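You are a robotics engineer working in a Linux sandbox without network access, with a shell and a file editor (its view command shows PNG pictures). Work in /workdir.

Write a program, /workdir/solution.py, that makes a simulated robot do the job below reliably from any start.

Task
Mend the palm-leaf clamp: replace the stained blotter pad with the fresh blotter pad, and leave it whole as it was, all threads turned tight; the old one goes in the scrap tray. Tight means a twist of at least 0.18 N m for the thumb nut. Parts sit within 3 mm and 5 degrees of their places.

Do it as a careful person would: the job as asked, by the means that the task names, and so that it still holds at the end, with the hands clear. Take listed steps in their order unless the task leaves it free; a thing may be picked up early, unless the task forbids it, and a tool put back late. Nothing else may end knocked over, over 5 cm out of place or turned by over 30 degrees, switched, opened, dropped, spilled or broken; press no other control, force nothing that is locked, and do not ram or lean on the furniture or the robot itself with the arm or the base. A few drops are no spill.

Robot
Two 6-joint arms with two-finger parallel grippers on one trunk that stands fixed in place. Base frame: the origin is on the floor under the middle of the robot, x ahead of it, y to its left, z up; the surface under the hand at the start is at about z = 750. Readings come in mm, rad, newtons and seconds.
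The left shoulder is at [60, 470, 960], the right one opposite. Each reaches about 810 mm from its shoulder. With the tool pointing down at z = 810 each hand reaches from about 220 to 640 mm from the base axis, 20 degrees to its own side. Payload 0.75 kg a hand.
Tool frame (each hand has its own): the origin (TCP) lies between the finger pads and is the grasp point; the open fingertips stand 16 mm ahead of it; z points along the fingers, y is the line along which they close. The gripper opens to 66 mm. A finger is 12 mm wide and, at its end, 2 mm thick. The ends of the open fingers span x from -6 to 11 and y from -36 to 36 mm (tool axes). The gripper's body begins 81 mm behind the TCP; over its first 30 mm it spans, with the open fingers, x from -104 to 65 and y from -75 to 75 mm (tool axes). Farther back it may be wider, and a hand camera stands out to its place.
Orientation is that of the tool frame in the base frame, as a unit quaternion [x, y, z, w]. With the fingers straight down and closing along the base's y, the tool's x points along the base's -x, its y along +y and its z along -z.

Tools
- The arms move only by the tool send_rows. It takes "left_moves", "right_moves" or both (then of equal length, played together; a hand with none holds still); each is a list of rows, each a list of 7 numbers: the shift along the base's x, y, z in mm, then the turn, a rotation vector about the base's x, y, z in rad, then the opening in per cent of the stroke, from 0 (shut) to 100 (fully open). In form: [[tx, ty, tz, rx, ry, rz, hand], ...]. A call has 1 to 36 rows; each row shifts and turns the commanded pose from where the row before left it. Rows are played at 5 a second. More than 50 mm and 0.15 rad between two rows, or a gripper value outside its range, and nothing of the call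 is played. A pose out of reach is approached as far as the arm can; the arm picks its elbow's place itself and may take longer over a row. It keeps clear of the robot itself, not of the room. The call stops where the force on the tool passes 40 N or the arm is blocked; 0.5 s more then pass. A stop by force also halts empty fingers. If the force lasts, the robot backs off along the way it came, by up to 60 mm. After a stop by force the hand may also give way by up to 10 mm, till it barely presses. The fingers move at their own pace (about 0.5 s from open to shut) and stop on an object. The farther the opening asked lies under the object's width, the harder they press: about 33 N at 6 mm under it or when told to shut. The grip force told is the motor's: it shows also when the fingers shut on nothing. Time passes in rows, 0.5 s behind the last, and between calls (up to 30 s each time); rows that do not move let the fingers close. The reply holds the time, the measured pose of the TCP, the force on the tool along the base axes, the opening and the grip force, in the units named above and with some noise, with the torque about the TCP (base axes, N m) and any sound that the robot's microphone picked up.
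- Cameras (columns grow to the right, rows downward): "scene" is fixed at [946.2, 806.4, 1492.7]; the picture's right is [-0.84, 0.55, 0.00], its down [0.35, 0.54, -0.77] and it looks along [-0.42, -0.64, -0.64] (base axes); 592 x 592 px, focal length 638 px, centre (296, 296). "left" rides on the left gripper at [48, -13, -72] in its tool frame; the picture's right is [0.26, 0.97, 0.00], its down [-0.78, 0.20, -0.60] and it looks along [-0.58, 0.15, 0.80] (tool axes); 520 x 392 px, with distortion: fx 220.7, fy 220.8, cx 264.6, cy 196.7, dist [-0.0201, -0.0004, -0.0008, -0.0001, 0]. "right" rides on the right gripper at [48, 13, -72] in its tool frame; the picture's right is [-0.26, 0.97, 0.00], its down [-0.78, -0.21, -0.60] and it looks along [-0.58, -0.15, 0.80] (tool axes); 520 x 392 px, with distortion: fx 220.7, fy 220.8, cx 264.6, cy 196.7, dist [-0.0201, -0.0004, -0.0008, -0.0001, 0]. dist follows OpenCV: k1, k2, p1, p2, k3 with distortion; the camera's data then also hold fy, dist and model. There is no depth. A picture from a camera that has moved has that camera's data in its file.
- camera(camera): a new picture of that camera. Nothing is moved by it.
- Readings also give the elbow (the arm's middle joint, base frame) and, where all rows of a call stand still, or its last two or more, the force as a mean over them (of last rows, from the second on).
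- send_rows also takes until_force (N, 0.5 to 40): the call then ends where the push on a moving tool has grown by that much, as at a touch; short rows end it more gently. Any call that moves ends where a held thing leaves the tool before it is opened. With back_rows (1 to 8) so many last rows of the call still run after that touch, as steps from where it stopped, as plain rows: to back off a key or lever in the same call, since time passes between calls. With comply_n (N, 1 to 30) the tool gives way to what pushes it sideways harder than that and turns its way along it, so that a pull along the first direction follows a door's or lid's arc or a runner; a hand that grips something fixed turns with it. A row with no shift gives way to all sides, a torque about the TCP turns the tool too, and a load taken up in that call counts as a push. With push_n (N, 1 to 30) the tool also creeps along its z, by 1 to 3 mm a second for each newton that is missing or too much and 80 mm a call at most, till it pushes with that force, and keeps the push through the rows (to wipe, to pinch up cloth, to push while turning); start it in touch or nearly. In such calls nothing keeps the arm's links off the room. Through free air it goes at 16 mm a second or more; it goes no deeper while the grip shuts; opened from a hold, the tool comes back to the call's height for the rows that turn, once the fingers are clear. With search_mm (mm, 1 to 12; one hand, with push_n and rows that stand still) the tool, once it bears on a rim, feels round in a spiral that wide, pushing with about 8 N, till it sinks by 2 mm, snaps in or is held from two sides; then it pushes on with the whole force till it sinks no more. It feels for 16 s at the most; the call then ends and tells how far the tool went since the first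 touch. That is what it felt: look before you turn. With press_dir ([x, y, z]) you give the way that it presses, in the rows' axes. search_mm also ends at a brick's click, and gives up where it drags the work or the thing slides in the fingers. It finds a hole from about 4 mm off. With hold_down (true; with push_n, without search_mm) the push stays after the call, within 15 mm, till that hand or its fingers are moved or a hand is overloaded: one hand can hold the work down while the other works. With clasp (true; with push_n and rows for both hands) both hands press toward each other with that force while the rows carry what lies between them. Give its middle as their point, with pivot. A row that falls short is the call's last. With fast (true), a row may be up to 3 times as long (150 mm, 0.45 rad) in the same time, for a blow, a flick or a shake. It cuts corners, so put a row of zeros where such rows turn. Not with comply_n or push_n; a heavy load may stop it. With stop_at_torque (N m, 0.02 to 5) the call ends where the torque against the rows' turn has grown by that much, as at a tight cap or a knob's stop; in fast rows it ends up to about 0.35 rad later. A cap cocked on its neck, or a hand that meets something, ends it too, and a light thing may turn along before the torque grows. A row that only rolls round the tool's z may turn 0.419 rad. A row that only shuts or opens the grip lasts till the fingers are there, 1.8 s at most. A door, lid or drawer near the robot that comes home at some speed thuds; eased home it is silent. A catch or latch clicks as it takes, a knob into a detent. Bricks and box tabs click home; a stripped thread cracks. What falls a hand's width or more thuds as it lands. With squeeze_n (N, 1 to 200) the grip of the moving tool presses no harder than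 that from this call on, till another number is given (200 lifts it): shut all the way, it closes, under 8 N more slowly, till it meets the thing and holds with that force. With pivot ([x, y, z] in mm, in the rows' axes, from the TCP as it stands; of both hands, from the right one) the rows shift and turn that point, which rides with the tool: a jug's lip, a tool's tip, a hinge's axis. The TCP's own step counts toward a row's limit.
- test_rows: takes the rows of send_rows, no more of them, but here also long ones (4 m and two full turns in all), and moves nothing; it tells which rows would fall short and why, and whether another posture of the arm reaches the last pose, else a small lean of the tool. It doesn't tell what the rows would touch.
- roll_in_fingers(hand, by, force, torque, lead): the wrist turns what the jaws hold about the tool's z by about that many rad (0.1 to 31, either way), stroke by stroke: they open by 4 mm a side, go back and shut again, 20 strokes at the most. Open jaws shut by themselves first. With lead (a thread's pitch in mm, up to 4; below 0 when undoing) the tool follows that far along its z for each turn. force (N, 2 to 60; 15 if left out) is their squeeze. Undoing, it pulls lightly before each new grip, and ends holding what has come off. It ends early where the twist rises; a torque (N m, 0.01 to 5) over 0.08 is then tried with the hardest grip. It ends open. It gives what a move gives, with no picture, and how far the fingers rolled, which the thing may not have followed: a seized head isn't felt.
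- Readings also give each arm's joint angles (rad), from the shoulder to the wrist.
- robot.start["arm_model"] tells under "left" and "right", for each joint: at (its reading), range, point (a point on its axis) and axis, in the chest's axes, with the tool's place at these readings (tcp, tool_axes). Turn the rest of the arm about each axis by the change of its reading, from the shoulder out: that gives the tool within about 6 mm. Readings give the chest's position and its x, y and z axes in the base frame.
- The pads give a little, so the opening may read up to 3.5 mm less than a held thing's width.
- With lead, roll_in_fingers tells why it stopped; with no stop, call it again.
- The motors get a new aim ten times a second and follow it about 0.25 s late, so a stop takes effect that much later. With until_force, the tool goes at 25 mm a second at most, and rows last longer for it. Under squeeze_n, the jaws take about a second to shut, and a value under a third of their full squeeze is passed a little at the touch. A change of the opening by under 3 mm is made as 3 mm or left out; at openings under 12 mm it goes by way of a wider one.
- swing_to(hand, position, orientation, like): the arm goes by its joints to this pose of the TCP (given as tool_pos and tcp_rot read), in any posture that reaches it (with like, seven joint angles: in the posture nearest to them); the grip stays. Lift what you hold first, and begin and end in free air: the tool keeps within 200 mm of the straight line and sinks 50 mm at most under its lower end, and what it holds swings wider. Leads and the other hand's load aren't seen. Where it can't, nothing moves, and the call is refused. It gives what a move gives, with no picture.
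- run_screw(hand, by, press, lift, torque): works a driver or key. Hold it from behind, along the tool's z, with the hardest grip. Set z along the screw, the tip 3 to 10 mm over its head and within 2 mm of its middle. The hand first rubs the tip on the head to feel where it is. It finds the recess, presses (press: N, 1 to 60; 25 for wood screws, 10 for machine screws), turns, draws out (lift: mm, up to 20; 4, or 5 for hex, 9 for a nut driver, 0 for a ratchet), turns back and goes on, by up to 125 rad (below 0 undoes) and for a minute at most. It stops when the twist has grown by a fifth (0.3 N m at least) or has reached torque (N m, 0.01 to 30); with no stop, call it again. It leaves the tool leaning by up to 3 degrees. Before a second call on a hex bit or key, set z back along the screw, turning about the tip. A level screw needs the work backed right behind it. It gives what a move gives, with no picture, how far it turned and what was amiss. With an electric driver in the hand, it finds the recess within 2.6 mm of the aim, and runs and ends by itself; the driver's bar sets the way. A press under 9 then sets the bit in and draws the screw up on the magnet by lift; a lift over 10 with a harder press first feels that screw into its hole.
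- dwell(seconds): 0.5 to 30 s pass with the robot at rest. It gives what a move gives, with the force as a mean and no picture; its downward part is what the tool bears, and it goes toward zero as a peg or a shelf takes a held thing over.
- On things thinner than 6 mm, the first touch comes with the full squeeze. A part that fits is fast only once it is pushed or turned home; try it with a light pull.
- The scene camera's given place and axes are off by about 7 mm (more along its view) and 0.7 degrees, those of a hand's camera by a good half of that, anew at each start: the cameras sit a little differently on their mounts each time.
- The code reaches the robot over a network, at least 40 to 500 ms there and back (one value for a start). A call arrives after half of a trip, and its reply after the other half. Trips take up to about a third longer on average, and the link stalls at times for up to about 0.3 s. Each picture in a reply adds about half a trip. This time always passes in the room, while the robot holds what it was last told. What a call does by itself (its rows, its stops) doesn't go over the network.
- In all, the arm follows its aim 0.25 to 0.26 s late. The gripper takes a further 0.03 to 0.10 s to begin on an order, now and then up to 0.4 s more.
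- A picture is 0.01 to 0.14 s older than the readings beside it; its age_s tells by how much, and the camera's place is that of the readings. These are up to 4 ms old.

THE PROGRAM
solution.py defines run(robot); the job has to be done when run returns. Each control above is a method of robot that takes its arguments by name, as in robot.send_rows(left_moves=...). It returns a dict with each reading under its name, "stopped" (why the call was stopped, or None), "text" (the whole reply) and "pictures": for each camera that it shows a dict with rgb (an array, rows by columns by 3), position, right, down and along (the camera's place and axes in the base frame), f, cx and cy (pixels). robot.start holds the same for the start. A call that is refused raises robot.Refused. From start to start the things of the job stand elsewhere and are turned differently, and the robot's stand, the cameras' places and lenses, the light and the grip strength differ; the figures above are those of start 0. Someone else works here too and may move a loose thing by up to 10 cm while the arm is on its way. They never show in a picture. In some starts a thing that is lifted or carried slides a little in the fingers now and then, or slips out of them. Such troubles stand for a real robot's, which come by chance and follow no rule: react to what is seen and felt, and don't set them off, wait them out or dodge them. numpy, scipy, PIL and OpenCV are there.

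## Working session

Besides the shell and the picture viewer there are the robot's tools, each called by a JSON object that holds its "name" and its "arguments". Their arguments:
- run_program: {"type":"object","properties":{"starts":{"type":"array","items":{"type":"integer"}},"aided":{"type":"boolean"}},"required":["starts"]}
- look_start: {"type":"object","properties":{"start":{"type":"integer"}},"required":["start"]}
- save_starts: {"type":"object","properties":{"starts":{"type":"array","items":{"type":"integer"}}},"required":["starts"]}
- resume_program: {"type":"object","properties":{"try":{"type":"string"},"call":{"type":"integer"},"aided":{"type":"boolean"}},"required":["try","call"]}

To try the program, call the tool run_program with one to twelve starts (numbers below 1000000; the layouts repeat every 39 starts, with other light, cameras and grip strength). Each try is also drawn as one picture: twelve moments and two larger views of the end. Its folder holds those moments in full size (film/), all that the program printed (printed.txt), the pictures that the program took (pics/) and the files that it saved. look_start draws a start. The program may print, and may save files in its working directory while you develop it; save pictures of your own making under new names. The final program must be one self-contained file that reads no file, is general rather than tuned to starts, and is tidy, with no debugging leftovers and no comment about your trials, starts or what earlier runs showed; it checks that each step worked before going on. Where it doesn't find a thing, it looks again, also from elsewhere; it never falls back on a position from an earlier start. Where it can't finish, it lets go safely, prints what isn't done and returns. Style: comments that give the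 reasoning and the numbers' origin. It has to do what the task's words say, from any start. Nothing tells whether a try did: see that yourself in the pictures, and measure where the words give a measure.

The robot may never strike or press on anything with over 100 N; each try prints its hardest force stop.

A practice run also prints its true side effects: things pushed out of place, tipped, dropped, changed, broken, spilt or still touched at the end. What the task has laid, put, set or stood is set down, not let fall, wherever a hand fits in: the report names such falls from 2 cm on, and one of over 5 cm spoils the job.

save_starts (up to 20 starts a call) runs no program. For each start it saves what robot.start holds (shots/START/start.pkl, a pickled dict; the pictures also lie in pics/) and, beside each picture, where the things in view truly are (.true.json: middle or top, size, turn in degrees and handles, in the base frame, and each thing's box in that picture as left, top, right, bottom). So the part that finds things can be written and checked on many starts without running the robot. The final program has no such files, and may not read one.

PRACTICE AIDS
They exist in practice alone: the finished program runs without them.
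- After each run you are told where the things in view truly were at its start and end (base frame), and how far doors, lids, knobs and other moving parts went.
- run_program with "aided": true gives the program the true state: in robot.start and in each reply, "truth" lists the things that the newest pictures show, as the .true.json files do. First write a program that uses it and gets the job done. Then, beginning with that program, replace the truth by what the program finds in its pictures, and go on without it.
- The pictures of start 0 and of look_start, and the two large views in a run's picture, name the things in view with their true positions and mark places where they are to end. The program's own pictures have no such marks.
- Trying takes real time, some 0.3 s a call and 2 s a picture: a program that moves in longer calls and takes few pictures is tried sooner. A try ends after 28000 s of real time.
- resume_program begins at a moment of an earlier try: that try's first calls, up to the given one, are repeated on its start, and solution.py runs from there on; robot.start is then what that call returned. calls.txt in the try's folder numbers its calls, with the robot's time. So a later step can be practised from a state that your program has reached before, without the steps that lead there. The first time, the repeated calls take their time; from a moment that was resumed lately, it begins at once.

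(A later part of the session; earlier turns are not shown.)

```bash
cd /workdir && ls && wc -l dev/p*.py && ls runs 2>/dev/null | tail -20
```

```text
bak
bak10
bak11
bak12
bak13
bak14
bak15
bak16
bak17
bak9
dev
pics
runs
shots
solution.py
start0
v
   127 dev/p1_geo.py
   549 dev/p2_vis.py
   449 dev/p3_arm.py
   906 dev/p4_job.py
    13 dev/pics.py
     9 dev/plot.py
    17 dev/pp.py
    12 dev/pull.py
    25 dev/pulls.py
  2107 total
046_start3912
047_start3912
049_start5031
049_start5032
049_start5033
049_start5042
049_start5043
049_start5045
049_start5053
049_start5060
050_start5070
050_start5071
050_start5072
050_start5073
050_start5079
050_start5081
050_start5084
050_start5092
050_start5099
050_start5108
```

```bash
cd /workdir && cat dev/lg.sh && cat dev/build.sh && cat dev/pics.py && dev/lg.sh 050_start5108 470 520 220
```

```text
#!/bin/bash
# lg.sh RUN FROM TO [width]: the log between two calls, shortened
awk -v a=$2 -v b=$3 '{ if (match($0,/#[0-9]+/)) n=substr($0,RSTART+1,RLENGTH-1)+0; if (n>=a && n<=b) print }' /workdir/runs/$1/dbg.txt | sed -E 's/\[(\([^]]{0,24}\))[^]]{20,}\]/[\1..]/; s/ err \[.*//; s/  +/ /g; s/\[ /[/g; s/TRUTH.*/TRUTH/' | grep -av -E ' (recover|empty_hands|look_round) \[\]' | cut -c1-${4:-150}
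#!/bin/bash
cd /workdir
cat dev/p1_geo.py dev/p2_vis.py dev/p3_arm.py dev/p4_job.py > dev/sol.py
if [ "$1" = final ]; then cp dev/sol.py solution.py; else cat dev/sol.py dev/hooks.py $1 > solution.py; fi
python -c "import ast;ast.parse(open('solution.py').read())"
"""pics.py RUN cols scale [call numbers...] -> v/a.png (pictures of a run, labelled by camera-call number)"""
import sys,glob,cv2,re
sys.path.insert(0,'/workdir/dev')
from mont import mont
run=sorted(glob.glob('/workdir/runs/'+sys.argv[1]+'*'))[0]; cols=int(sys.argv[2]); sc=float(sys.argv[3]); want=[int(a) for a in sys.argv[4:]]
fs=[f for f in sorted(glob.glob(run+'/pics/*.png'),key=lambda f:int(f.split('/')[-1].split('_')[0])) if not f.split('/')[-1].startswith('000')]
calls=[int(l.split()[0]) for l in open(run+'/calls.txt') if l.strip().endswith('camera')]
calls=calls[len(calls)-len(fs):] if len(calls)>=len(fs) else calls
ims=[]
for c,f in zip(calls,fs):
    if want and c not in want: continue
    im=cv2.imread(f); cv2.putText(im,f'{c} {f.split("_")[-1][0]}',(3,18),0,.6,(0,255,255),2); ims.append(im)
mont(ims,cols,'/workdir/v/a.png',sc)
 #470 hold top pad [(0.99, 0)] OK gap 48.9 moved [-0.1 -0. 0.1] [-0. 0.1 -0. ] at [456.8 62.3 859.6] tilt [-0.1 -0.2] true [460.0, 64.0, 860.0] -90.0 0
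 #471 down l [455. 83. 869.] miss [0.2 -0.6 0.6] [0.1 -0.1 -0.4] F [-6.3, 5.8, -1.1] r 562
 #472 down* l [455. 83. 858.] miss [0.2 -0.5 -1.5] [0. 0. 0.2] F [5.6, -4.8, -0.2] r 560
 #473 hold top pad [(0.98, 0)] OK gap 48.9 moved [0. -0. -0.] [0.1 -0. 0. ] at [455.6 62.9 840.5] tilt [0.1 -0.1] true [459.0, 65.0, 841.0] -90.0 0
 #474 move* l [455. 83. 843.] miss [0.1 -0.3 -0.3] [-0. -0.2 0.1] F [0.6, -0.4, 1.4] r 557
 #475 hold top pad [(0.95, 0)] OK gap 48.9 moved [-0. -0. 0.] [-0. -0. 0.] at [455.4 63.2 827.3] tilt [-0.2 0. ] true [459.0, 65.0, 827.0] -90.0 0
 #476 move* l [455. 83. 830.] miss [0.8 -1. 1.5] [-0.1 -0.3 0.2] F [1.9, -2.1, 8.4] r 555
 #477 hold top pad [(0.92, 0)] OK gap 48.9 moved [0.1 0. 0.1] [-0. 0.1 -0. ] at [456.1 62.4 815.9] tilt [-0.3 0.2] true [459.0, 65.0, 816.0] -90.0 0
 #480 move l [456. 82. 877.] miss [-0.3 0.5 -4. ] [0.4 0.4 0. ] F [3.2, -4.2, -5.3] r 564
 #481 see l clamp [(0.96, 0)] OK [455.4 62.9 750. ] 90.0 true [459.0, 66.0, 797.0] -90.0 0
=== #481 t=830.8 STEP put the board on
#481 t=830.8 sight_posts ['left']
 #482 move l [455. 83. 901.] miss [-1.3 1.1 -2.4] [0.4 0.3 -0.1] F [2.2, -2.5, -2.3] r 570
 #483 see l clamp [(0.98, 0)] OK [455.1 62.7 750. ] 90.0 true [459.0, 66.0, 797.0] -90.0 0
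 posts [0.6 0.05 -0.04] [455.1 63.3] 89.94
 #484 move l [455. 83. 871.] miss [0. -0.9 0.8] [-0.1 -0.1 0. ] F [0.7, -1.3, 2.9] r 563
 #485 see l clamp [(0.96, 0)] OK [455.5 62.3 750. ] 90.0 true [459.0, 66.0, 797.0] -90.0 0
 posts [0.6 -0.1 -0.18] [455.6 62.9] 89.81
#485 t=834.5 take_plate ['left', 'board']
 #486 move l [291. 287. 832.] miss [-1.1 -1. 1.2] [-0.4 -0. -0.2] F [1.4, -0.3, 4.0] r 303
 #487 see l board [(1.0, 1)] OK [291.2 265.2 750. ] 90.0 true [293.0, 270.0, 758.0] -90.0 0
 #488 down l [291. 285. 787.] miss [0.6 -1.1 0.3] [-0. -0.4 0.1] F [1.5, -1.6, -0.5] r 297
 #489 down l [291. 285. 787.] miss [-0.3 -0.1 -0.8] [0.1 0.1 -0. ] F [3.6, -3.1, -0.8] r 297
 #490 see l board [(0.99, 1)] OK [291.1 265.3 750. ] 89.9 true [293.0, 270.0, 758.0] -90.0 0
 #491 down l [291. 285. 773.] miss [0.4 -0.5 -0.7] [-0.2 0.2 -0.2] F [2.3, -1.6, -0.9] r 296
 #492 grip board gap 53.7 force 33.4 moved [-0. -0. 0.]
 #493 move* l [292. 285. 821.] miss [-0.5 0.4 0.8] [0.1 0. 0.2] F [0.3, 0.1, -7.8] r 302
 #494 hold board [(0.45, 1), (0.54, 4)..] FAIL gap 53.7 moved [0. 0. 0.] [0. 0. 0.] at [290.9 265.7 807.3] tilt [0. -0.1] true [291.0, 364.0, 807.0] -89.0 0
#494 t=853.5 put_on_posts ['left', 'board']
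 #495 move l [456. 82. 885.] miss [-2.4 -0.9 -1.6] [-0.3 0.2 0.5] F [-3.4, 1.8, 2.6] r 568
 #496 hold board [(0.47, 5), (0.54, 7)..] FAIL gap 53.7 moved [0. 0. 0.] [0. 0. 0.] at [453.3 61.9 869.5] tilt [0.2 0.3] true [454.0, 158.0, 876.0] -88.0 6
!!! #496 Trying again: the board isn't made out in the fingers.
 #498 move* l [453. 82. 912.] miss [-0.5 0.7 -6.2] [0.6 0.7 -0.6] F [2.8, -2.9, -6.3] r 573
#498 t=864.2 set_down ['left']
 #499 move l [300. -56. 799.] miss [0.2 0.8 1.1] [0.1 0.3 -0.2] F [0.9, -0.7, 1.8] r 578
 #500 hold board [(0.49, 5), (0.44, 6)..] FAIL gap 53.7 moved [0. 0. 0.] [0. 0. 0.] at [300. -74.2 786.1] tilt [0.3 -0.1] true [302.0, 23.0, 793.0] -89.0 6
 #501 down l [300. -56. 784.] miss [0.3 1.9 -4.5] [0.5 0.4 -0.4] F [-2.8, 7.5, -2.5] r 578
 #502 down l [300. -56. 784.] miss [0.7 -0.3 2.5] [-0.3 0.1 0.1] F [-4.3, 9.4, -0.7] r 578
 #503 down l [300. -56. 784.] miss [-0.4 -0.8 0.9] [-0.3 -0.2 -0.4] F [2.8, -5.4, -0.8] r 578
 #504 down* l [300. -56. 771.] miss [0. -2.8 6.9] [-0.3 0.1 0.3] F [-6.8, 14.4, 2.7] r 577
 #507 move l [300. -58. 823.] miss [0.3 0.6 -2.9] [0.2 0.1 -0.1] F [1.5, -2.7, -5.4] r 582
 #508 see l board [(0.34, 0), (0.34, 0)] FAIL [300.1 -77.9 750. ] 90.3 true [301.0, 19.0, 769.0] -88.0 5
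 #509 see l board [(0.64, 0), (0.52, 1)] FAIL [300.1 -77.9 750. ] 90.3 true [301.0, 19.0, 769.0] -88.0 5
!!! #509 Trying again: the board isn't where it was.
 #512 move l [300. -59. 883.] miss [0. 0.8 -2.3] [0.3 0.2 -0. ] F [2.1, -2.0, -4.5] r 592
#512 t=891.4 find_again ['board']
 #513 see l board askew [(1.0, 9), (1.0, 9)] OK [296.9 17.3 761.1] 91.7 true [301.0, 19.0, 769.0] -88.0 5
 #514 see l left nut [(0.0, 0)] FAIL [288.3 121.1 751.2] -90.1 true [292.0, 124.0, 758.0] -9.0 0
 #515 see l right nut [(0.0, 0)] FAIL [290. 86.1 751.1] -89.9 true [295.0, 86.0, 758.0] -68.0 0
 #516 move l [235. 191. 950.] miss [0.8 -3. 4.2] [-0.6 -0.2 -0.2] F [4.6, -7.1, -0.1] r 380
 #517 see l left nut [(0.41, 0)] FAIL [288.3 121.1 751.2] -90.1 true [292.0, 124.0, 758.0] -9.0 0
 #518 see l right nut [(0.18, 0)] FAIL [290. 86.1 751.1] -89.9 true [295.0, 86.0, 758.0] -68.0 0
 #519 move l [235. 121. 950.] miss [0.7 -0.8 1.6] [-0.2 -0.2 -0. ] F [0.5, 0.1, 3.4] r 434
 #520 see l left nut [(0.28, 0)] FAIL [288.3 121.1 751.2] -90.1 true [292.0, 124.0, 758.0] -9.0 0
```

```bash
cd /workdir && sed -n 1,460p dev/p4_job.py
```

```text
# ---------------------------------------------------------------- the job

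# Where a hand looks round from (x, y toward its own side, lean); high enough to pass over the leaflet.
LOOKOUTS = [(330, 130, 0.26), (230, 60, 0.0), (230, 280, 0.0), (420, 200, 0.26), (340, 300, 0.26), (330, 20, 0.26)]
LOOKOUT_HEIGHT = TABLE + 290
# The table in front of the robot, as a grid on which free room is sought.
GRID_X, GRID_Y = np.arange(205, 600, 5.0), np.arange(-450, 455, 5.0)
LANE = np.array([31, 133])      # half of the room that is kept for a plate
# A post's chamfer catches what is within 1.8 mm, and its shoulder, 9 mm further down, lets pass what is
# within 1 mm.  After three straight tries, aims 1.1 mm to each side are tried.
AIMS = [(0, 0)] * 3 + [(1.1 * np.cos(a), 1.1 * np.sin(a)) for a in 2 * np.pi / 3 * np.array([0, 1, 2, 0.5, 1.5, 2.5])]
# Ways to take a plate, best first: how far short of its middle, the greatest lean and the greatest reach.
# From 20 mm the camera sees both holes; nearer the end the hand reaches farther, or gets past a neighbour.
GRASPS = [(20, 0, 588), (20, 0.3, 580), (40, 0.5, 580), (-15, 0.3, 580), (60, 0.6, 585), (-50, 0.3, 580), (85, 0.7, 592)]
# Ways to take a loose nut, best first: the heading, as a multiple of the arm's own, and the lean.
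NUT_GRASPS = sorted(((share, lean) for share in np.arange(-1, 3, 0.5) for lean in (0, 0.25, -0.25, 0.45, -0.5, 0.7)),
                    key=lambda way: abs(way[0] - 0.8) + 4 * abs(way[1]))
# Ways to press on a plate, likewise; the share of the heading counts from straight across the plate.
PRESSES = [(0, 0.0), (0, 0.25), (0, -0.25), (0, 0.45), (0, -0.45), (2, 0.0), (2, 0.25)]
LEANS = (-0.55, 0.8)    # beyond these the hand's back or its camera would come within 20 mm of the table
TIGHT = 0.25            # N m: the 0.18 asked for and twice the noise of 0.03; the fingers slip at about 0.35
TIGHT_ENOUGH = 0.21     # N m, where they slip sooner
SEAT_STIFFNESS = 0.28   # N m for each rad that a seated nut is turned on
WRIST_FRICTION = 0.08   # N m, till it has been measured
TRIES = 10              # of each step


class Job:
    def __init__(self, robot):
        self.robot = robot
        self.mishaps = (Mishap, robot.Refused, ValueError, cv2.error)       # the last two from a fit gone astray
        self.stained = Plate("stained pad", "green", 50, 10)
        self.fresh = Plate("fresh pad", "white", 50, 10)
        below = [Plate("bottom pad", "white", 50, 10), Plate("dark bundle", "wood", 50, 13)]
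        above = [Plate("pale bundle", "yellow", 50, 13), Plate("top pad", "white", 50, 10),
                 Plate("board", "red", 54, 16)]
        self.nuts = [Nut("left nut", POST_AT), Nut("right nut", -POST_AT)]
        for a, b in (self.nuts, (self.fresh, above[1])):
            a.twin, b.twin = b, a
        self.clamp = Clamp(below + [self.stained] + above, list(self.nuts))
        self.tray = Tray("scrap tray", "blue", *TRAY)
        self.placed = [self.clamp, self.tray, self.fresh]       # all that is neither held nor on the clamp
        self.arms = [Arm(robot, name, self.placed) for name in ("left", "right")]
        self.pile = []                  # the plates that lie on each other, from the table up
        self.lost = None                # a thing that isn't where it was
        self.blocked = None             # the grid, with 1 where the table isn't bare
        self.leaflet = None             # the same, with 1 only where the tall leaflet stands
        self.lanes = []                 # where plates will be passed on, and where they will be piled
        self.shunned = []               # places where something went wrong with a load
        self.failed = []                # where the hand has failed to get hold of the thing that it is after
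        self.active = self.arms[0]      # the arm that is out over the table
        self.worker = None              # the arm that handles the plates at the clamp
        self.steps = [("find the clamp, the tray and the fresh pad", self.survey)]
        self.steps += [(f"take the {nut.name} off", self.take_nut_off, nut) for nut in self.nuts]
        self.steps += [(f"take the {plate.name} off", self.pile_up, plate) for plate in above[::-1]]
        self.steps += [("put the stained pad into the scrap tray", self.scrap, self.stained)]
        self.steps += [(f"put the {plate.name} on", self.put_plate_on, plate) for plate in [self.fresh] + above]
        self.steps += [(f"screw the {nut.name} tight", self.put_nut_on, nut) for nut in self.nuts]
        self.steps += [("look the clamp over", self.finish)]

    # ---- getting about

    def nearest(self, point):
        """The arm whose shoulder is nearer; the left if it is a near thing."""
        return self.arms[0] if point[1] > -12 else self.arms[1]

    def owner(self, nut):
        return self.nearest(self.clamp.at(nut.post, 0, 0)[:3, 3])

    def other(self, arm):
        return self.arms[arm is self.arms[0]]

    def park(self, arm):
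        self.travel(arm, hand_pose((230, 330 * arm.side, TABLE + 240), arm.heading / 2))

    def clearance(self, arm, T):
        """The height of the TCP at which hand and load, placed as in T, pass 15 mm over all that is known."""
        points, hand = apply(T, [(x, y, TIP + 4) for x in (-50, 50) for y in (-55, 55)]), apply(T, HAND)
        points[:, 2], droop = T[2, 3] - TIP - 4, 0.0
        if arm.held:        # sliding in the fingers, it may pitch by 6 degrees
            points = np.vstack([points, apply(T @ arm.hold, arm.held.corners())])
            droop = 0.11 * np.linalg.norm(apply(arm.hold, arm.held.corners()), axis=1).max()
        low, high = points.min(0) - 15, points.max(0) + 15
        lift = TABLE + NUT_HEIGHT - low[2]
        for thing in self.placed:
            if thing.pose is not None:
                box = apply(thing.pose, thing.corners())
                if np.all(box.min(0)[:2] < high[:2]) and np.all(box.max(0)[:2] > low[:2]):
                    lift = max(lift, box[:, 2].max() + droop - low[2])
                over = np.all((hand > box.min(0) - 15)[:, :2] & (hand < box.max(0) + 15)[:, :2], 1)     # where it leans
                lift = np.max(box[:, 2].max() + 15 - hand[over, 2], initial=lift)
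        return T[2, 3] + lift

    def travel(self, arm, T):
        """Go round by the corner nearest to the robot and farthest from the leaflet, which stands
        to the clamp's left.  A load is carried low, so that it wouldn't fall far.  Only one arm
        is out at a time; the other waits high up on its own side."""
        if self.active is not arm:
            self.park(self.active)
        self.active = arm
        A = arm.tool()
        route = np.array([A[:2, 3], np.minimum(A[:2, 3], T[:2, 3]), T[:2, 3]])
        marks = np.r_[0, np.cumsum(np.linalg.norm(np.diff(route, axis=0), axis=1) + 1e-6)]
        # For a wide turn of the hand, the shorter way round may lie outside the wrist's range.
        headings = [arm.outward(P[:3, 3]) + arm.roll(P) for P in (A, T)]
        halfway = between(A, T, 0.5) if np.ptp(headings) < 2.5 else hand_pose(A[:3, 3], np.mean(headings))
        poses = []
        for share in np.linspace(0, 1, int(marks[-1] / 25) + 3):
            poses.append(between(A, halfway, 2 * share) if share < 0.5 else between(halfway, T, 2 * share - 1))
            poses[-1][:2, 3] = [np.interp(share * marks[-1], marks, route[:, k]) for k in (0, 1)]
        needed = [self.clearance(arm, P) for P in poses]
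        for k, P in enumerate(poses):
            P[2, 3] = max(needed[max(k - 2, 0):k + 3]) if arm.held else max(*needed, A[2, 3], T[2, 3])
        poses[0][2, 3] = max(poses[0][2, 3], A[2, 3])
        if arm.adrift:
            arm.move(raised(poses[0], 10))
            arm.swing(raised(poses[0], 10))
        arm.move(*poses, T)

    @staticmethod
    def lookout(arm, x, y, lean):
        return hand_pose((x, y * arm.side, LOOKOUT_HEIGHT), 0.0, lean)

    # ---- finding things

    def look_for(self, arm, thing, radius, turn=np.pi / 2, around=None):
        """Look far and wide, but for a nut not at the leaflet, which has pictures of nuts."""
        view = arm.view()
        if isinstance(thing, Nut) and self.leaflet.any():
            rows, columns = np.nonzero(self.leaflet)
            view.cover(apply(inverse(arm.camera(view)), np.c_[GRID_X[columns], GRID_Y[rows], np.full(len(rows), TABLE)]))
        return arm.locate(thing, radius, turn, view=view, around=around)

    def search(self, thing, arms):
        """Look for the thing from one place after the other, beginning near where it was.  What has
        fallen is hard to tell from the lookouts, so the table is first combed from lower down."""
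        def in_view(T):
            return T[:2, 3] + (50, 0) + 300 * T[:2, 2]

        low = [(self.nearest((x, y)), hand_pose((x, y, TABLE + 200), 0.0), 130)
               for x in (STAND[0] + 70, STAND[0] + 180) for y in range(-300, 301, 100) if thing.askew]
        rounds = [[(arm, T, radius) for arm, T, radius in low if self.has_room(arm, T, thing, 15)]]
        rounds += [[(arm, self.lookout(arm, *spot), 250) for spot in LOOKOUTS] for arm in arms]
        for stations in rounds:
            if thing.pose is not None:
                stations.sort(key=lambda station: np.linalg.norm(in_view(station[1]) - thing.pose[:2, 3]))
            for arm, T, radius in stations:
                self.travel(arm, T)
                if self.look_for(arm, thing, radius, around=in_view(T)):
                    return
        raise Failure(f"the {thing.name} can't be found")

    def calibrate(self, arm):
        """Three views of the clamp from different sides tell the errors of all the arm's joints.
        A view that doesn't bear out the earlier ones throws doubt on those."""
        agreeing = 0
        for back, aside, height, heading in [(60, 30, 210, 0.0), (70, 70, 170, 0.7), (0, 60, 165, 1.0)] * 3:
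            point = self.clamp.pose[:3, 3] + (-back, min(aside, 30) if arm.side > 0 else -aside - 30, height)
            self.travel(arm, hand_pose(point, heading * arm.heading))
            agreeing = agreeing + 1 if arm.locate(self.clamp, 60, 0.2, still=agreeing > 0) else 0
            if agreeing >= 3 and heading == 1:
                return
            if not agreeing:
                arm.error, arm.doubt = arm.unseen()
        raise Mishap("the views of the clamp don't agree")

    def survey(self):
        for arm in self.arms:
            views = [arm.view(arm.robot.start["pictures"][arm.name])]
            for share in (0.6, 0.3, 0.0):       # each turn gives the fingers another background
                arm.swing(hand_pose((260, 250 * arm.side, LOOKOUT_HEIGHT), share * arm.heading, 0.1))
                views.append(arm.view())
            arm.mount = find_mount(views, arm.given_mount)
        self.search(self.clamp, self.arms)
        self.worker = self.nearest(self.clamp.pose[:3, 3])
        self.calibrate(self.worker)
        measured, helper, views = self.clamp.pose, self.other(self.worker), []
        for arm, spots in ((self.worker, (0, 1, 2)), (helper, (5, 1, 0))):
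            for spot in spots:
                self.travel(arm, self.lookout(arm, *LOOKOUTS[spot]))
                views.append((arm, arm.view()))
                if arm is helper:
                    arm.locate(self.clamp, 80, 0.25, still=True, view=views[-1][1])
        self.clamp.pose = measured
        self.clamp.place_parts()
        for thing in (self.tray, self.fresh):
            self.search(thing, self.arms[::-1])
        bare = np.max([view.from_above("wood", arm.camera(view), GRID_X, GRID_Y, TABLE) for arm, view in views], 0)
        self.blocked = cv2.morphologyEx((bare <= 0).astype("f4"), cv2.MORPH_OPEN, np.ones((2, 2)))     # knots and glints
        # The leaflet is what lies beyond the bare strip in front, past the clamp's left end.
        beyond = (GRID_Y[:, None] > self.clamp.pose[1, 3] + BED[0] / 2 + 15) & (np.cumsum(self.blocked == 0, 1) > 6)
        self.leaflet = cv2.morphologyEx(self.blocked * beyond, cv2.MORPH_OPEN, np.ones((7, 7)))
        self.lanes = []
        self.keep_lane(self.passing_spot(self.stained, self.arms, 155))
        self.keep_lane(self.pile_spot(self.stained))

    def keep_lane(self, spot):
        if spot is None:
            raise Mishap("no room for the plates is seen on the table")
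        self.lanes.append(spot[:2, 3])

    def free_spot(self, thing, wish, arms, reserved=()):
        """Room for the thing and the fingers: nearest to the wish, in easy reach of these arms, and where
        the gripper's body (75 mm) clears a nut on the clamp (14 mm) and, by 5 mm, the robot's stand.
        What is better avoided, such as the reserved boxes, has a price in mm of way."""
        x, y = np.meshgrid(GRID_X, GRID_Y)
        plate, half = isinstance(thing, Plate), np.array([thing.width, thing.length]) / 2
        cost = np.hypot(x - wish[0], y - wish[1])
        # The hand's side passes over 10 mm of the leaflet's sloping front; at a nut it may lean toward it.
        for grid, size, price in ((self.blocked, half + (20, 12), 3e4), (self.leaflet, half + 10, 1e6),
                                  (self.leaflet, (65, 105 if plate else 150), 4e3)):
            cells = tuple(2 * (np.array(size) // 5).astype(int) + 1)
            cost += price * cv2.blur(grid, cells, borderType=cv2.BORDER_REPLICATE)
        boxes = list(reserved) + [(point, (20, 20), 500) for point in self.shunned]
        for other in self.placed:
            if other not in (thing, self.clamp):
                box, nut = apply(other.pose, other.corners())[:, :2], isinstance(other, Nut)
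                if nut:
                    box = other.middle()[:2] + np.outer((-1, 1), (NUT_RADIUS, NUT_RADIUS))
                boxes += [(box, (2, 2), np.inf), (box, (6 if nut and plate else 22, 5 if nut else 16), 1500)]
        for box, margin, price in boxes:
            low, high = np.atleast_2d(box).min(0) - half - margin, np.atleast_2d(box).max(0) + half + margin
            cost[(x > low[0]) & (x < high[0]) & (y > low[1]) & (y < high[1])] += price
        least_x = max(265 - arm.stand_gap(hand_pose((260, wish[1], TABLE + 20), arm.heading)) for arm in arms)
        cost[(x > self.clamp.pose[0, 3] - 100) | (x < least_x)] = np.inf
        # The hands in their usual grasp, and the one that holds a plate as it does.
        P = flat(0, 0, TABLE, np.pi / 2)
        hands = [(arm, hand_pose((0, plate * GRASPS[0][0] * arm.side, TABLE), arm.heading), 0) for arm in arms]
        hands += [(arm, self.placing(arm, P), 6) for arm in arms if plate and arm.held]
        for arm, T, slack in hands:
            wrist = T[:3, 3] - WRIST * T[:3, 2] - arm.shoulder
            reach = np.hypot(np.hypot(x + wrist[0], y + wrist[1]), wrist[2])
            cost[(reach > EASY_REACH + slack) | (reach < LEAST_REACH - 1 - slack)] = np.inf
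        best = np.unravel_index(cost.argmin(), cost.shape)
        return pose(p=(x[best], y[best], 0)) @ P if cost[best] < 6000 else None

    @staticmethod
    def reserve(lanes):
        """For each lane the plate's own room, and that of the fingers at its middle."""
        return [(lane, margin, price) for lane in lanes for margin, price in ((LANE, 3000), ((51, 45), 150))]

    def passing_spot(self, plate, arms, back=140):
        """As far toward the helper's side as the worker reaches, and if there is room, midway between
        the stand and the tray: the two arms may disagree by over 10 mm."""
        return self.free_spot(plate, (self.clamp.pose[0, 3] - back, -95 * self.worker.side), arms)

    def pile_spot(self, plate):
        """In line with the passing spot, and with room for the nuts between the two."""
        wish = self.lanes[0] + (0, (LENGTH + 100) * self.worker.side)
        return self.free_spot(plate, wish, [self.worker], self.reserve(self.lanes[:1]))

    def nut_spot(self, arm, nut):
        """In reach of the arm that will put it on, at the end of a lane, and not where a plate would
        land that slipped on its way from the posts."""
        owner, side = self.owner(nut), self.worker.side
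        wish = self.lanes[1] + (0, 18 * np.sign(nut.post) - 168 * side)
        if owner is not self.worker:
            wish = self.lanes[0] - (0, 160 * side)
        landing = self.clamp.pose[:2, 3], (120, 130), 300
        return self.free_spot(nut, wish, [arm, owner], self.reserve(self.lanes) + [landing])

    def tipping_spot(self, arm, nut):
        """Where the hand has room to lean fully either way."""
        for aside in (0, 30, -30, 60, -60, 100, 150):
            for back in (140, 130, 120, 110, 170, 200):
                spot = self.free_spot(nut, self.clamp.pose[:2, 3] + (-back, aside * arm.side), [arm])
                if spot is not None and all(self.has_room(arm, nut.grasp(arm.heading, lean, spot), nut, 10)
                                            for lean in LEANS):
                    return spot
        return None

    def has_room(self, arm, G, thing, spare=0):
        """Whether the open hand can get to G, and there is clear of all but the thing, with so much to
        spare at its sides; a grasp that is under way is let off a little, with a spare below zero.
        The last 4 mm of the fingers may come close to what the thing lies on."""
        points = apply(G, HAND + spare * np.sign(HAND) * (1, 1, 0))[HAND[:, 2] < TIP - 4]
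        rows = np.searchsorted(GRID_Y[:-1], points[:, 1] - 10)
        columns = np.searchsorted(GRID_X[:-1], points[:, 0] - 0.35 * (points[:, 2] - TABLE))
        return (points[:, 2].min() > TABLE - 2 and not self.leaflet[rows, columns].any()
                and not any(other.meets(points).any() for other in arm.others(thing))
                and arm.reaches(G, 0.055 if spare < 0 else 0.08) and arm.stand_gap(G) > spare)

    def see(self, arm, thing):
        """Look at a thing from where the hand stands.  If that fails, someone may have moved it by 100 mm,
        or the arm's errors have changed by four times as much as usual."""
        if arm.locate(thing):
            return
        arm.doubt[:6, :6] += 0.004 ** 2 * np.eye(6)
        if not self.look_for(arm, thing, 130):
            self.lost = thing
            raise Mishap(f"the {thing.name} isn't where it was")

    def close_in(self, arm, thing, hover, within):
        """Bring the hand to hover(), which depends on the thing's pose, looking again at each stage."""
        for attempt in range(7):
            near = attempt > 0 and arm.miss(hover())[0] < 15 and apart(arm.tool(), hover())[1] < 0.2
            if near:
                arm.aim(hover(), within)
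            else:
                self.travel(arm, raised(hover(), 45))
            self.see(arm, thing)
            aside, above = arm.miss(hover())
            if near and aside < 2 * within and abs(above) < 2.5:
                return
        raise arm.astray(f"the hand doesn't come to rest over the {thing.name}")

    # ---- carrying

    def strike_off(self, thing):
        for group in (self.clamp.plates, self.clamp.nuts, self.placed, self.pile):
            if thing in group:
                group.remove(thing)

    def lift(self, arm, thing):
        self.strike_off(thing)
        self.failed = []
        arm.held, arm.hold = thing, inverse(arm.tool()) @ thing.pose
        arm.hold[1, 3] = 0.0        # the fingers centre it
        if isinstance(thing, Nut):      # like a plate's, its y is to lie along the line that it may pitch about
            arm.hold = arm.hold @ flat(0, 0, 0, np.arctan2(-arm.hold[1, 0], arm.hold[1, 1]))
            thing.turns = THREAD_TURNS
        arm.rise(max(15, self.clearance(arm, arm.tool()) - arm.tool()[2, 3]), 5.0, touch=True)
        if arm.push() < -HELD_FAST - 5:
            arm.held, self.lost = None, thing
            raise Mishap(f"the {thing.name} is held fast")
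        arm.check_hold()

    def placing(self, arm, P):
        """The hand's pose that puts what it holds at P; a plate, which way round suits the arm."""
        turns = (0, np.pi) if isinstance(arm.held, Plate) else (0,)
        return max([P @ flat(0, 0, 0, turn) @ inverse(arm.hold) for turn in turns], key=lambda T: arm.side * T[1, 0])

    def set_down(self, arm, P, mark=None):
        """Lay the held thing at P, or at P in the frame of a mark that is looked at on the way."""
        thing, gap = arm.held, mark.height + 3 if mark else 12.0
        if P is None:
            raise Failure(f"there is no room on the table for the {thing.name}")

        def place():
            return P if mark is None else mark.pose @ P

        def hover():
            return raised(self.placing(arm, place()), gap)

        if mark:    # from straight above the load would hide it
            self.travel(arm, pose(p=(-100, 0, 15)) @ hover())
            self.see(arm, mark)
        self.travel(arm, raised(hover(), 15))
        arm.check_hold()
        arm.aim(hover(), 2.0)
        if mark:
            self.see(arm, mark)
        arm.come_down(hover(), gap + 1.5, touch=True)
        thing.rest, thing.pose = place()[2, 3], arm.held_pose()
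        if thing.pose[2, 3] > thing.rest + 8:       # the thinnest thing that may be under it has 10 mm
            raise Mishap(f"the {thing.name} doesn't get down")
        arm.release(thing)
        thing.askew &= isinstance(thing, Nut)       # a nut may topple, and has yet to be seen upright
        if not thing.askew:
            thing.pose = flat(*thing.pose[:2, 3], thing.rest, yaw_of(thing.pose))
        self.placed.append(thing)
        arm.withdraw()
        self.shunned.append(thing.pose[:2, 3])
        self.see(arm, thing)
        self.shunned.pop()

    def put_on_pile(self, arm):
        plate, top = arm.held, self.pile[-1] if self.pile else None
        self.set_down(arm, raised(top.pose, top.height) if top else self.pile_spot(plate))
        self.pile.append(plate)

    def put_aside(self, arm):
        """Lay the held thing on a free spot; a nut as nearly upright as the hand can lean."""
        thing = arm.held
        if isinstance(thing, Plate):
            spot = self.passing_spot(thing, [arm])
            return self.put_on_pile(arm) if spot is None and arm is self.worker else self.set_down(arm, spot)
        lean = np.clip(np.arctan2(-arm.hold[0, 2], -arm.hold[2, 2]), *LEANS)
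        spot = None if arm.held_pose()[2, 2] > 0.95 and -0.3 < lean < 0.62 else self.tipping_spot(arm, thing)
        P = self.nut_spot(arm, thing) if spot is None else spot
        if P is not None:
            while thing.askew and abs(lean) > 0.1 and not self.has_room(arm, thing.grasp(arm.heading, lean, P), thing):
                lean *= 0.8
            tipped = hand_pose(np.zeros(3), arm.heading, lean) @ arm.hold
            P = pose(p=P[:3, 3] - (*apply(tipped, 8 * UP)[:2], thing.foot(tipped))) @ tipped
        self.set_down(arm, P)

    # ---- plates

    def plate_grasp(self, arm, plate, P, ways=GRASPS, spare=0):
        """Where the hand takes the plate if it lies at P, or None if there is no way to.  The fingertips
        stay well over what the plate lies on; leaning, their corner dips by 7 mm x sine."""
        heading = yaw_of(P) + np.pi * np.round((0.85 * arm.heading - yaw_of(P)) / np.pi)
        for offset, most, reach in ways:
            point = P[:3, 3] - offset * np.array([np.cos(heading), np.sin(heading), 0])
            G = arm.leaning(point + 0.4 * plate.height * UP, heading, TIP, most, reach)
            if G is not None and P[2, 2] > 0.7:
                G = P @ inverse(flat(*P[:3, 3], yaw_of(P))) @ raised(G, 7 * np.hypot(*G[:2, 2]))
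                if P[2, 3] > TABLE + POST_TOP or plate in self.clamp.plates or self.has_room(arm, G, plate, spare):
                    return G
        return None

    def pull_clear(self, arm, plate, spare, lead):
        """Where the fingers can't get round a plate, they press on it and pull it sideways, by as much as
        they need and the soft arm's lead.  The hand stands across the plate and leans to where there is room."""
        heading = (yaw_of(plate.pose) % np.pi) - np.pi / 2
        across = np.array([np.cos(heading), np.sin(heading), 0])

        def hover(turn, lean):
            sine, cosine = np.abs(plate.pose[2, 1:3]) + 1e-6
            point = plate.middle() + (min(plate.width / sine, plate.height / cosine) / 2 + 8) * UP
            return hand_pose(point, heading + turn * arm.heading, lean, TIP)

        def frees(way):
            P = flat(*(plate.middle() + way * across)[:2], TABLE, yaw_of(plate.pose))
            return self.plate_grasp(arm, plate, P, spare=spare + 3) is not None

        press = next((way for room in (20, 10, 0) for way in PRESSES
                      if self.has_room(arm, hover(*way), plate, room)), None)
        if press is None:
            self.lost = plate
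            raise Mishap(f"the hand can't get at the {plate.name}")
        self.travel(arm, raised(hover(*press), 45))
        arm.locate(plate)       # from here the fingers may hide too much of it, and the last sight will do
        if self.plate_grasp(arm, plate, plate.pose, spare=spare) is not None:       # the other arm had misjudged it
            return
        arm.come_down(hover(*press))
        toward_lane = 30 * np.sign(self.clamp.pose[0, 3] - 140 - plate.pose[0, 3])
        way = next(filter(frees, sorted(range(-65, 70, 10), key=abs)), toward_lane)
        arm.wipe((way + np.sign(way) * lead) * across)
        arm.rise(60, touch=True)
        self.find_again(plate)

    def take_plate(self, arm, plate):
        gap = 0.6 * plate.height + 4.5      # hovering so, the fingertips are 4.5 mm over the plate
        ways = list(GRASPS)
        spare = (1, 6, 11)[len(self.failed) % 3 * plate.askew]      # a finger may have landed on what it leans on
        self.failed.append(plate.pose)

        def grasp():
            """A way that has once failed isn't gone back to, or the hand might waver between two."""
            self.clamp.place_parts()
            while ways and self.plate_grasp(arm, plate, plate.pose, ways[:1], spare - 2) is None:
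                ways.pop(0)
            if not ways:
                raise Mishap(f"the {arm.name} hand can't get round the {plate.name}")
            return self.plate_grasp(arm, plate, plate.pose, ways, spare - 2)

        for lead in (20, 20, 30, 30):
            if plate in self.placed and self.plate_grasp(arm, plate, plate.pose, spare=spare) is None:
                self.pull_clear(arm, plate, spare, lead)
        self.close_in(arm, self.clamp if plate in self.clamp.plates else plate, lambda: raised(grasp(), gap), 1.0)
        # Too deep, the fingers would take the plate below as well; they may still sink as they shut.
        margin = 0.4 * plate.height - 2
        for _ in range(5):
            arm.come_down(raised(grasp(), gap), gap)
            aside, above = arm.miss(grasp())
            if aside < 2.5 and abs(above) < margin:
                arm.grip(plate)
```

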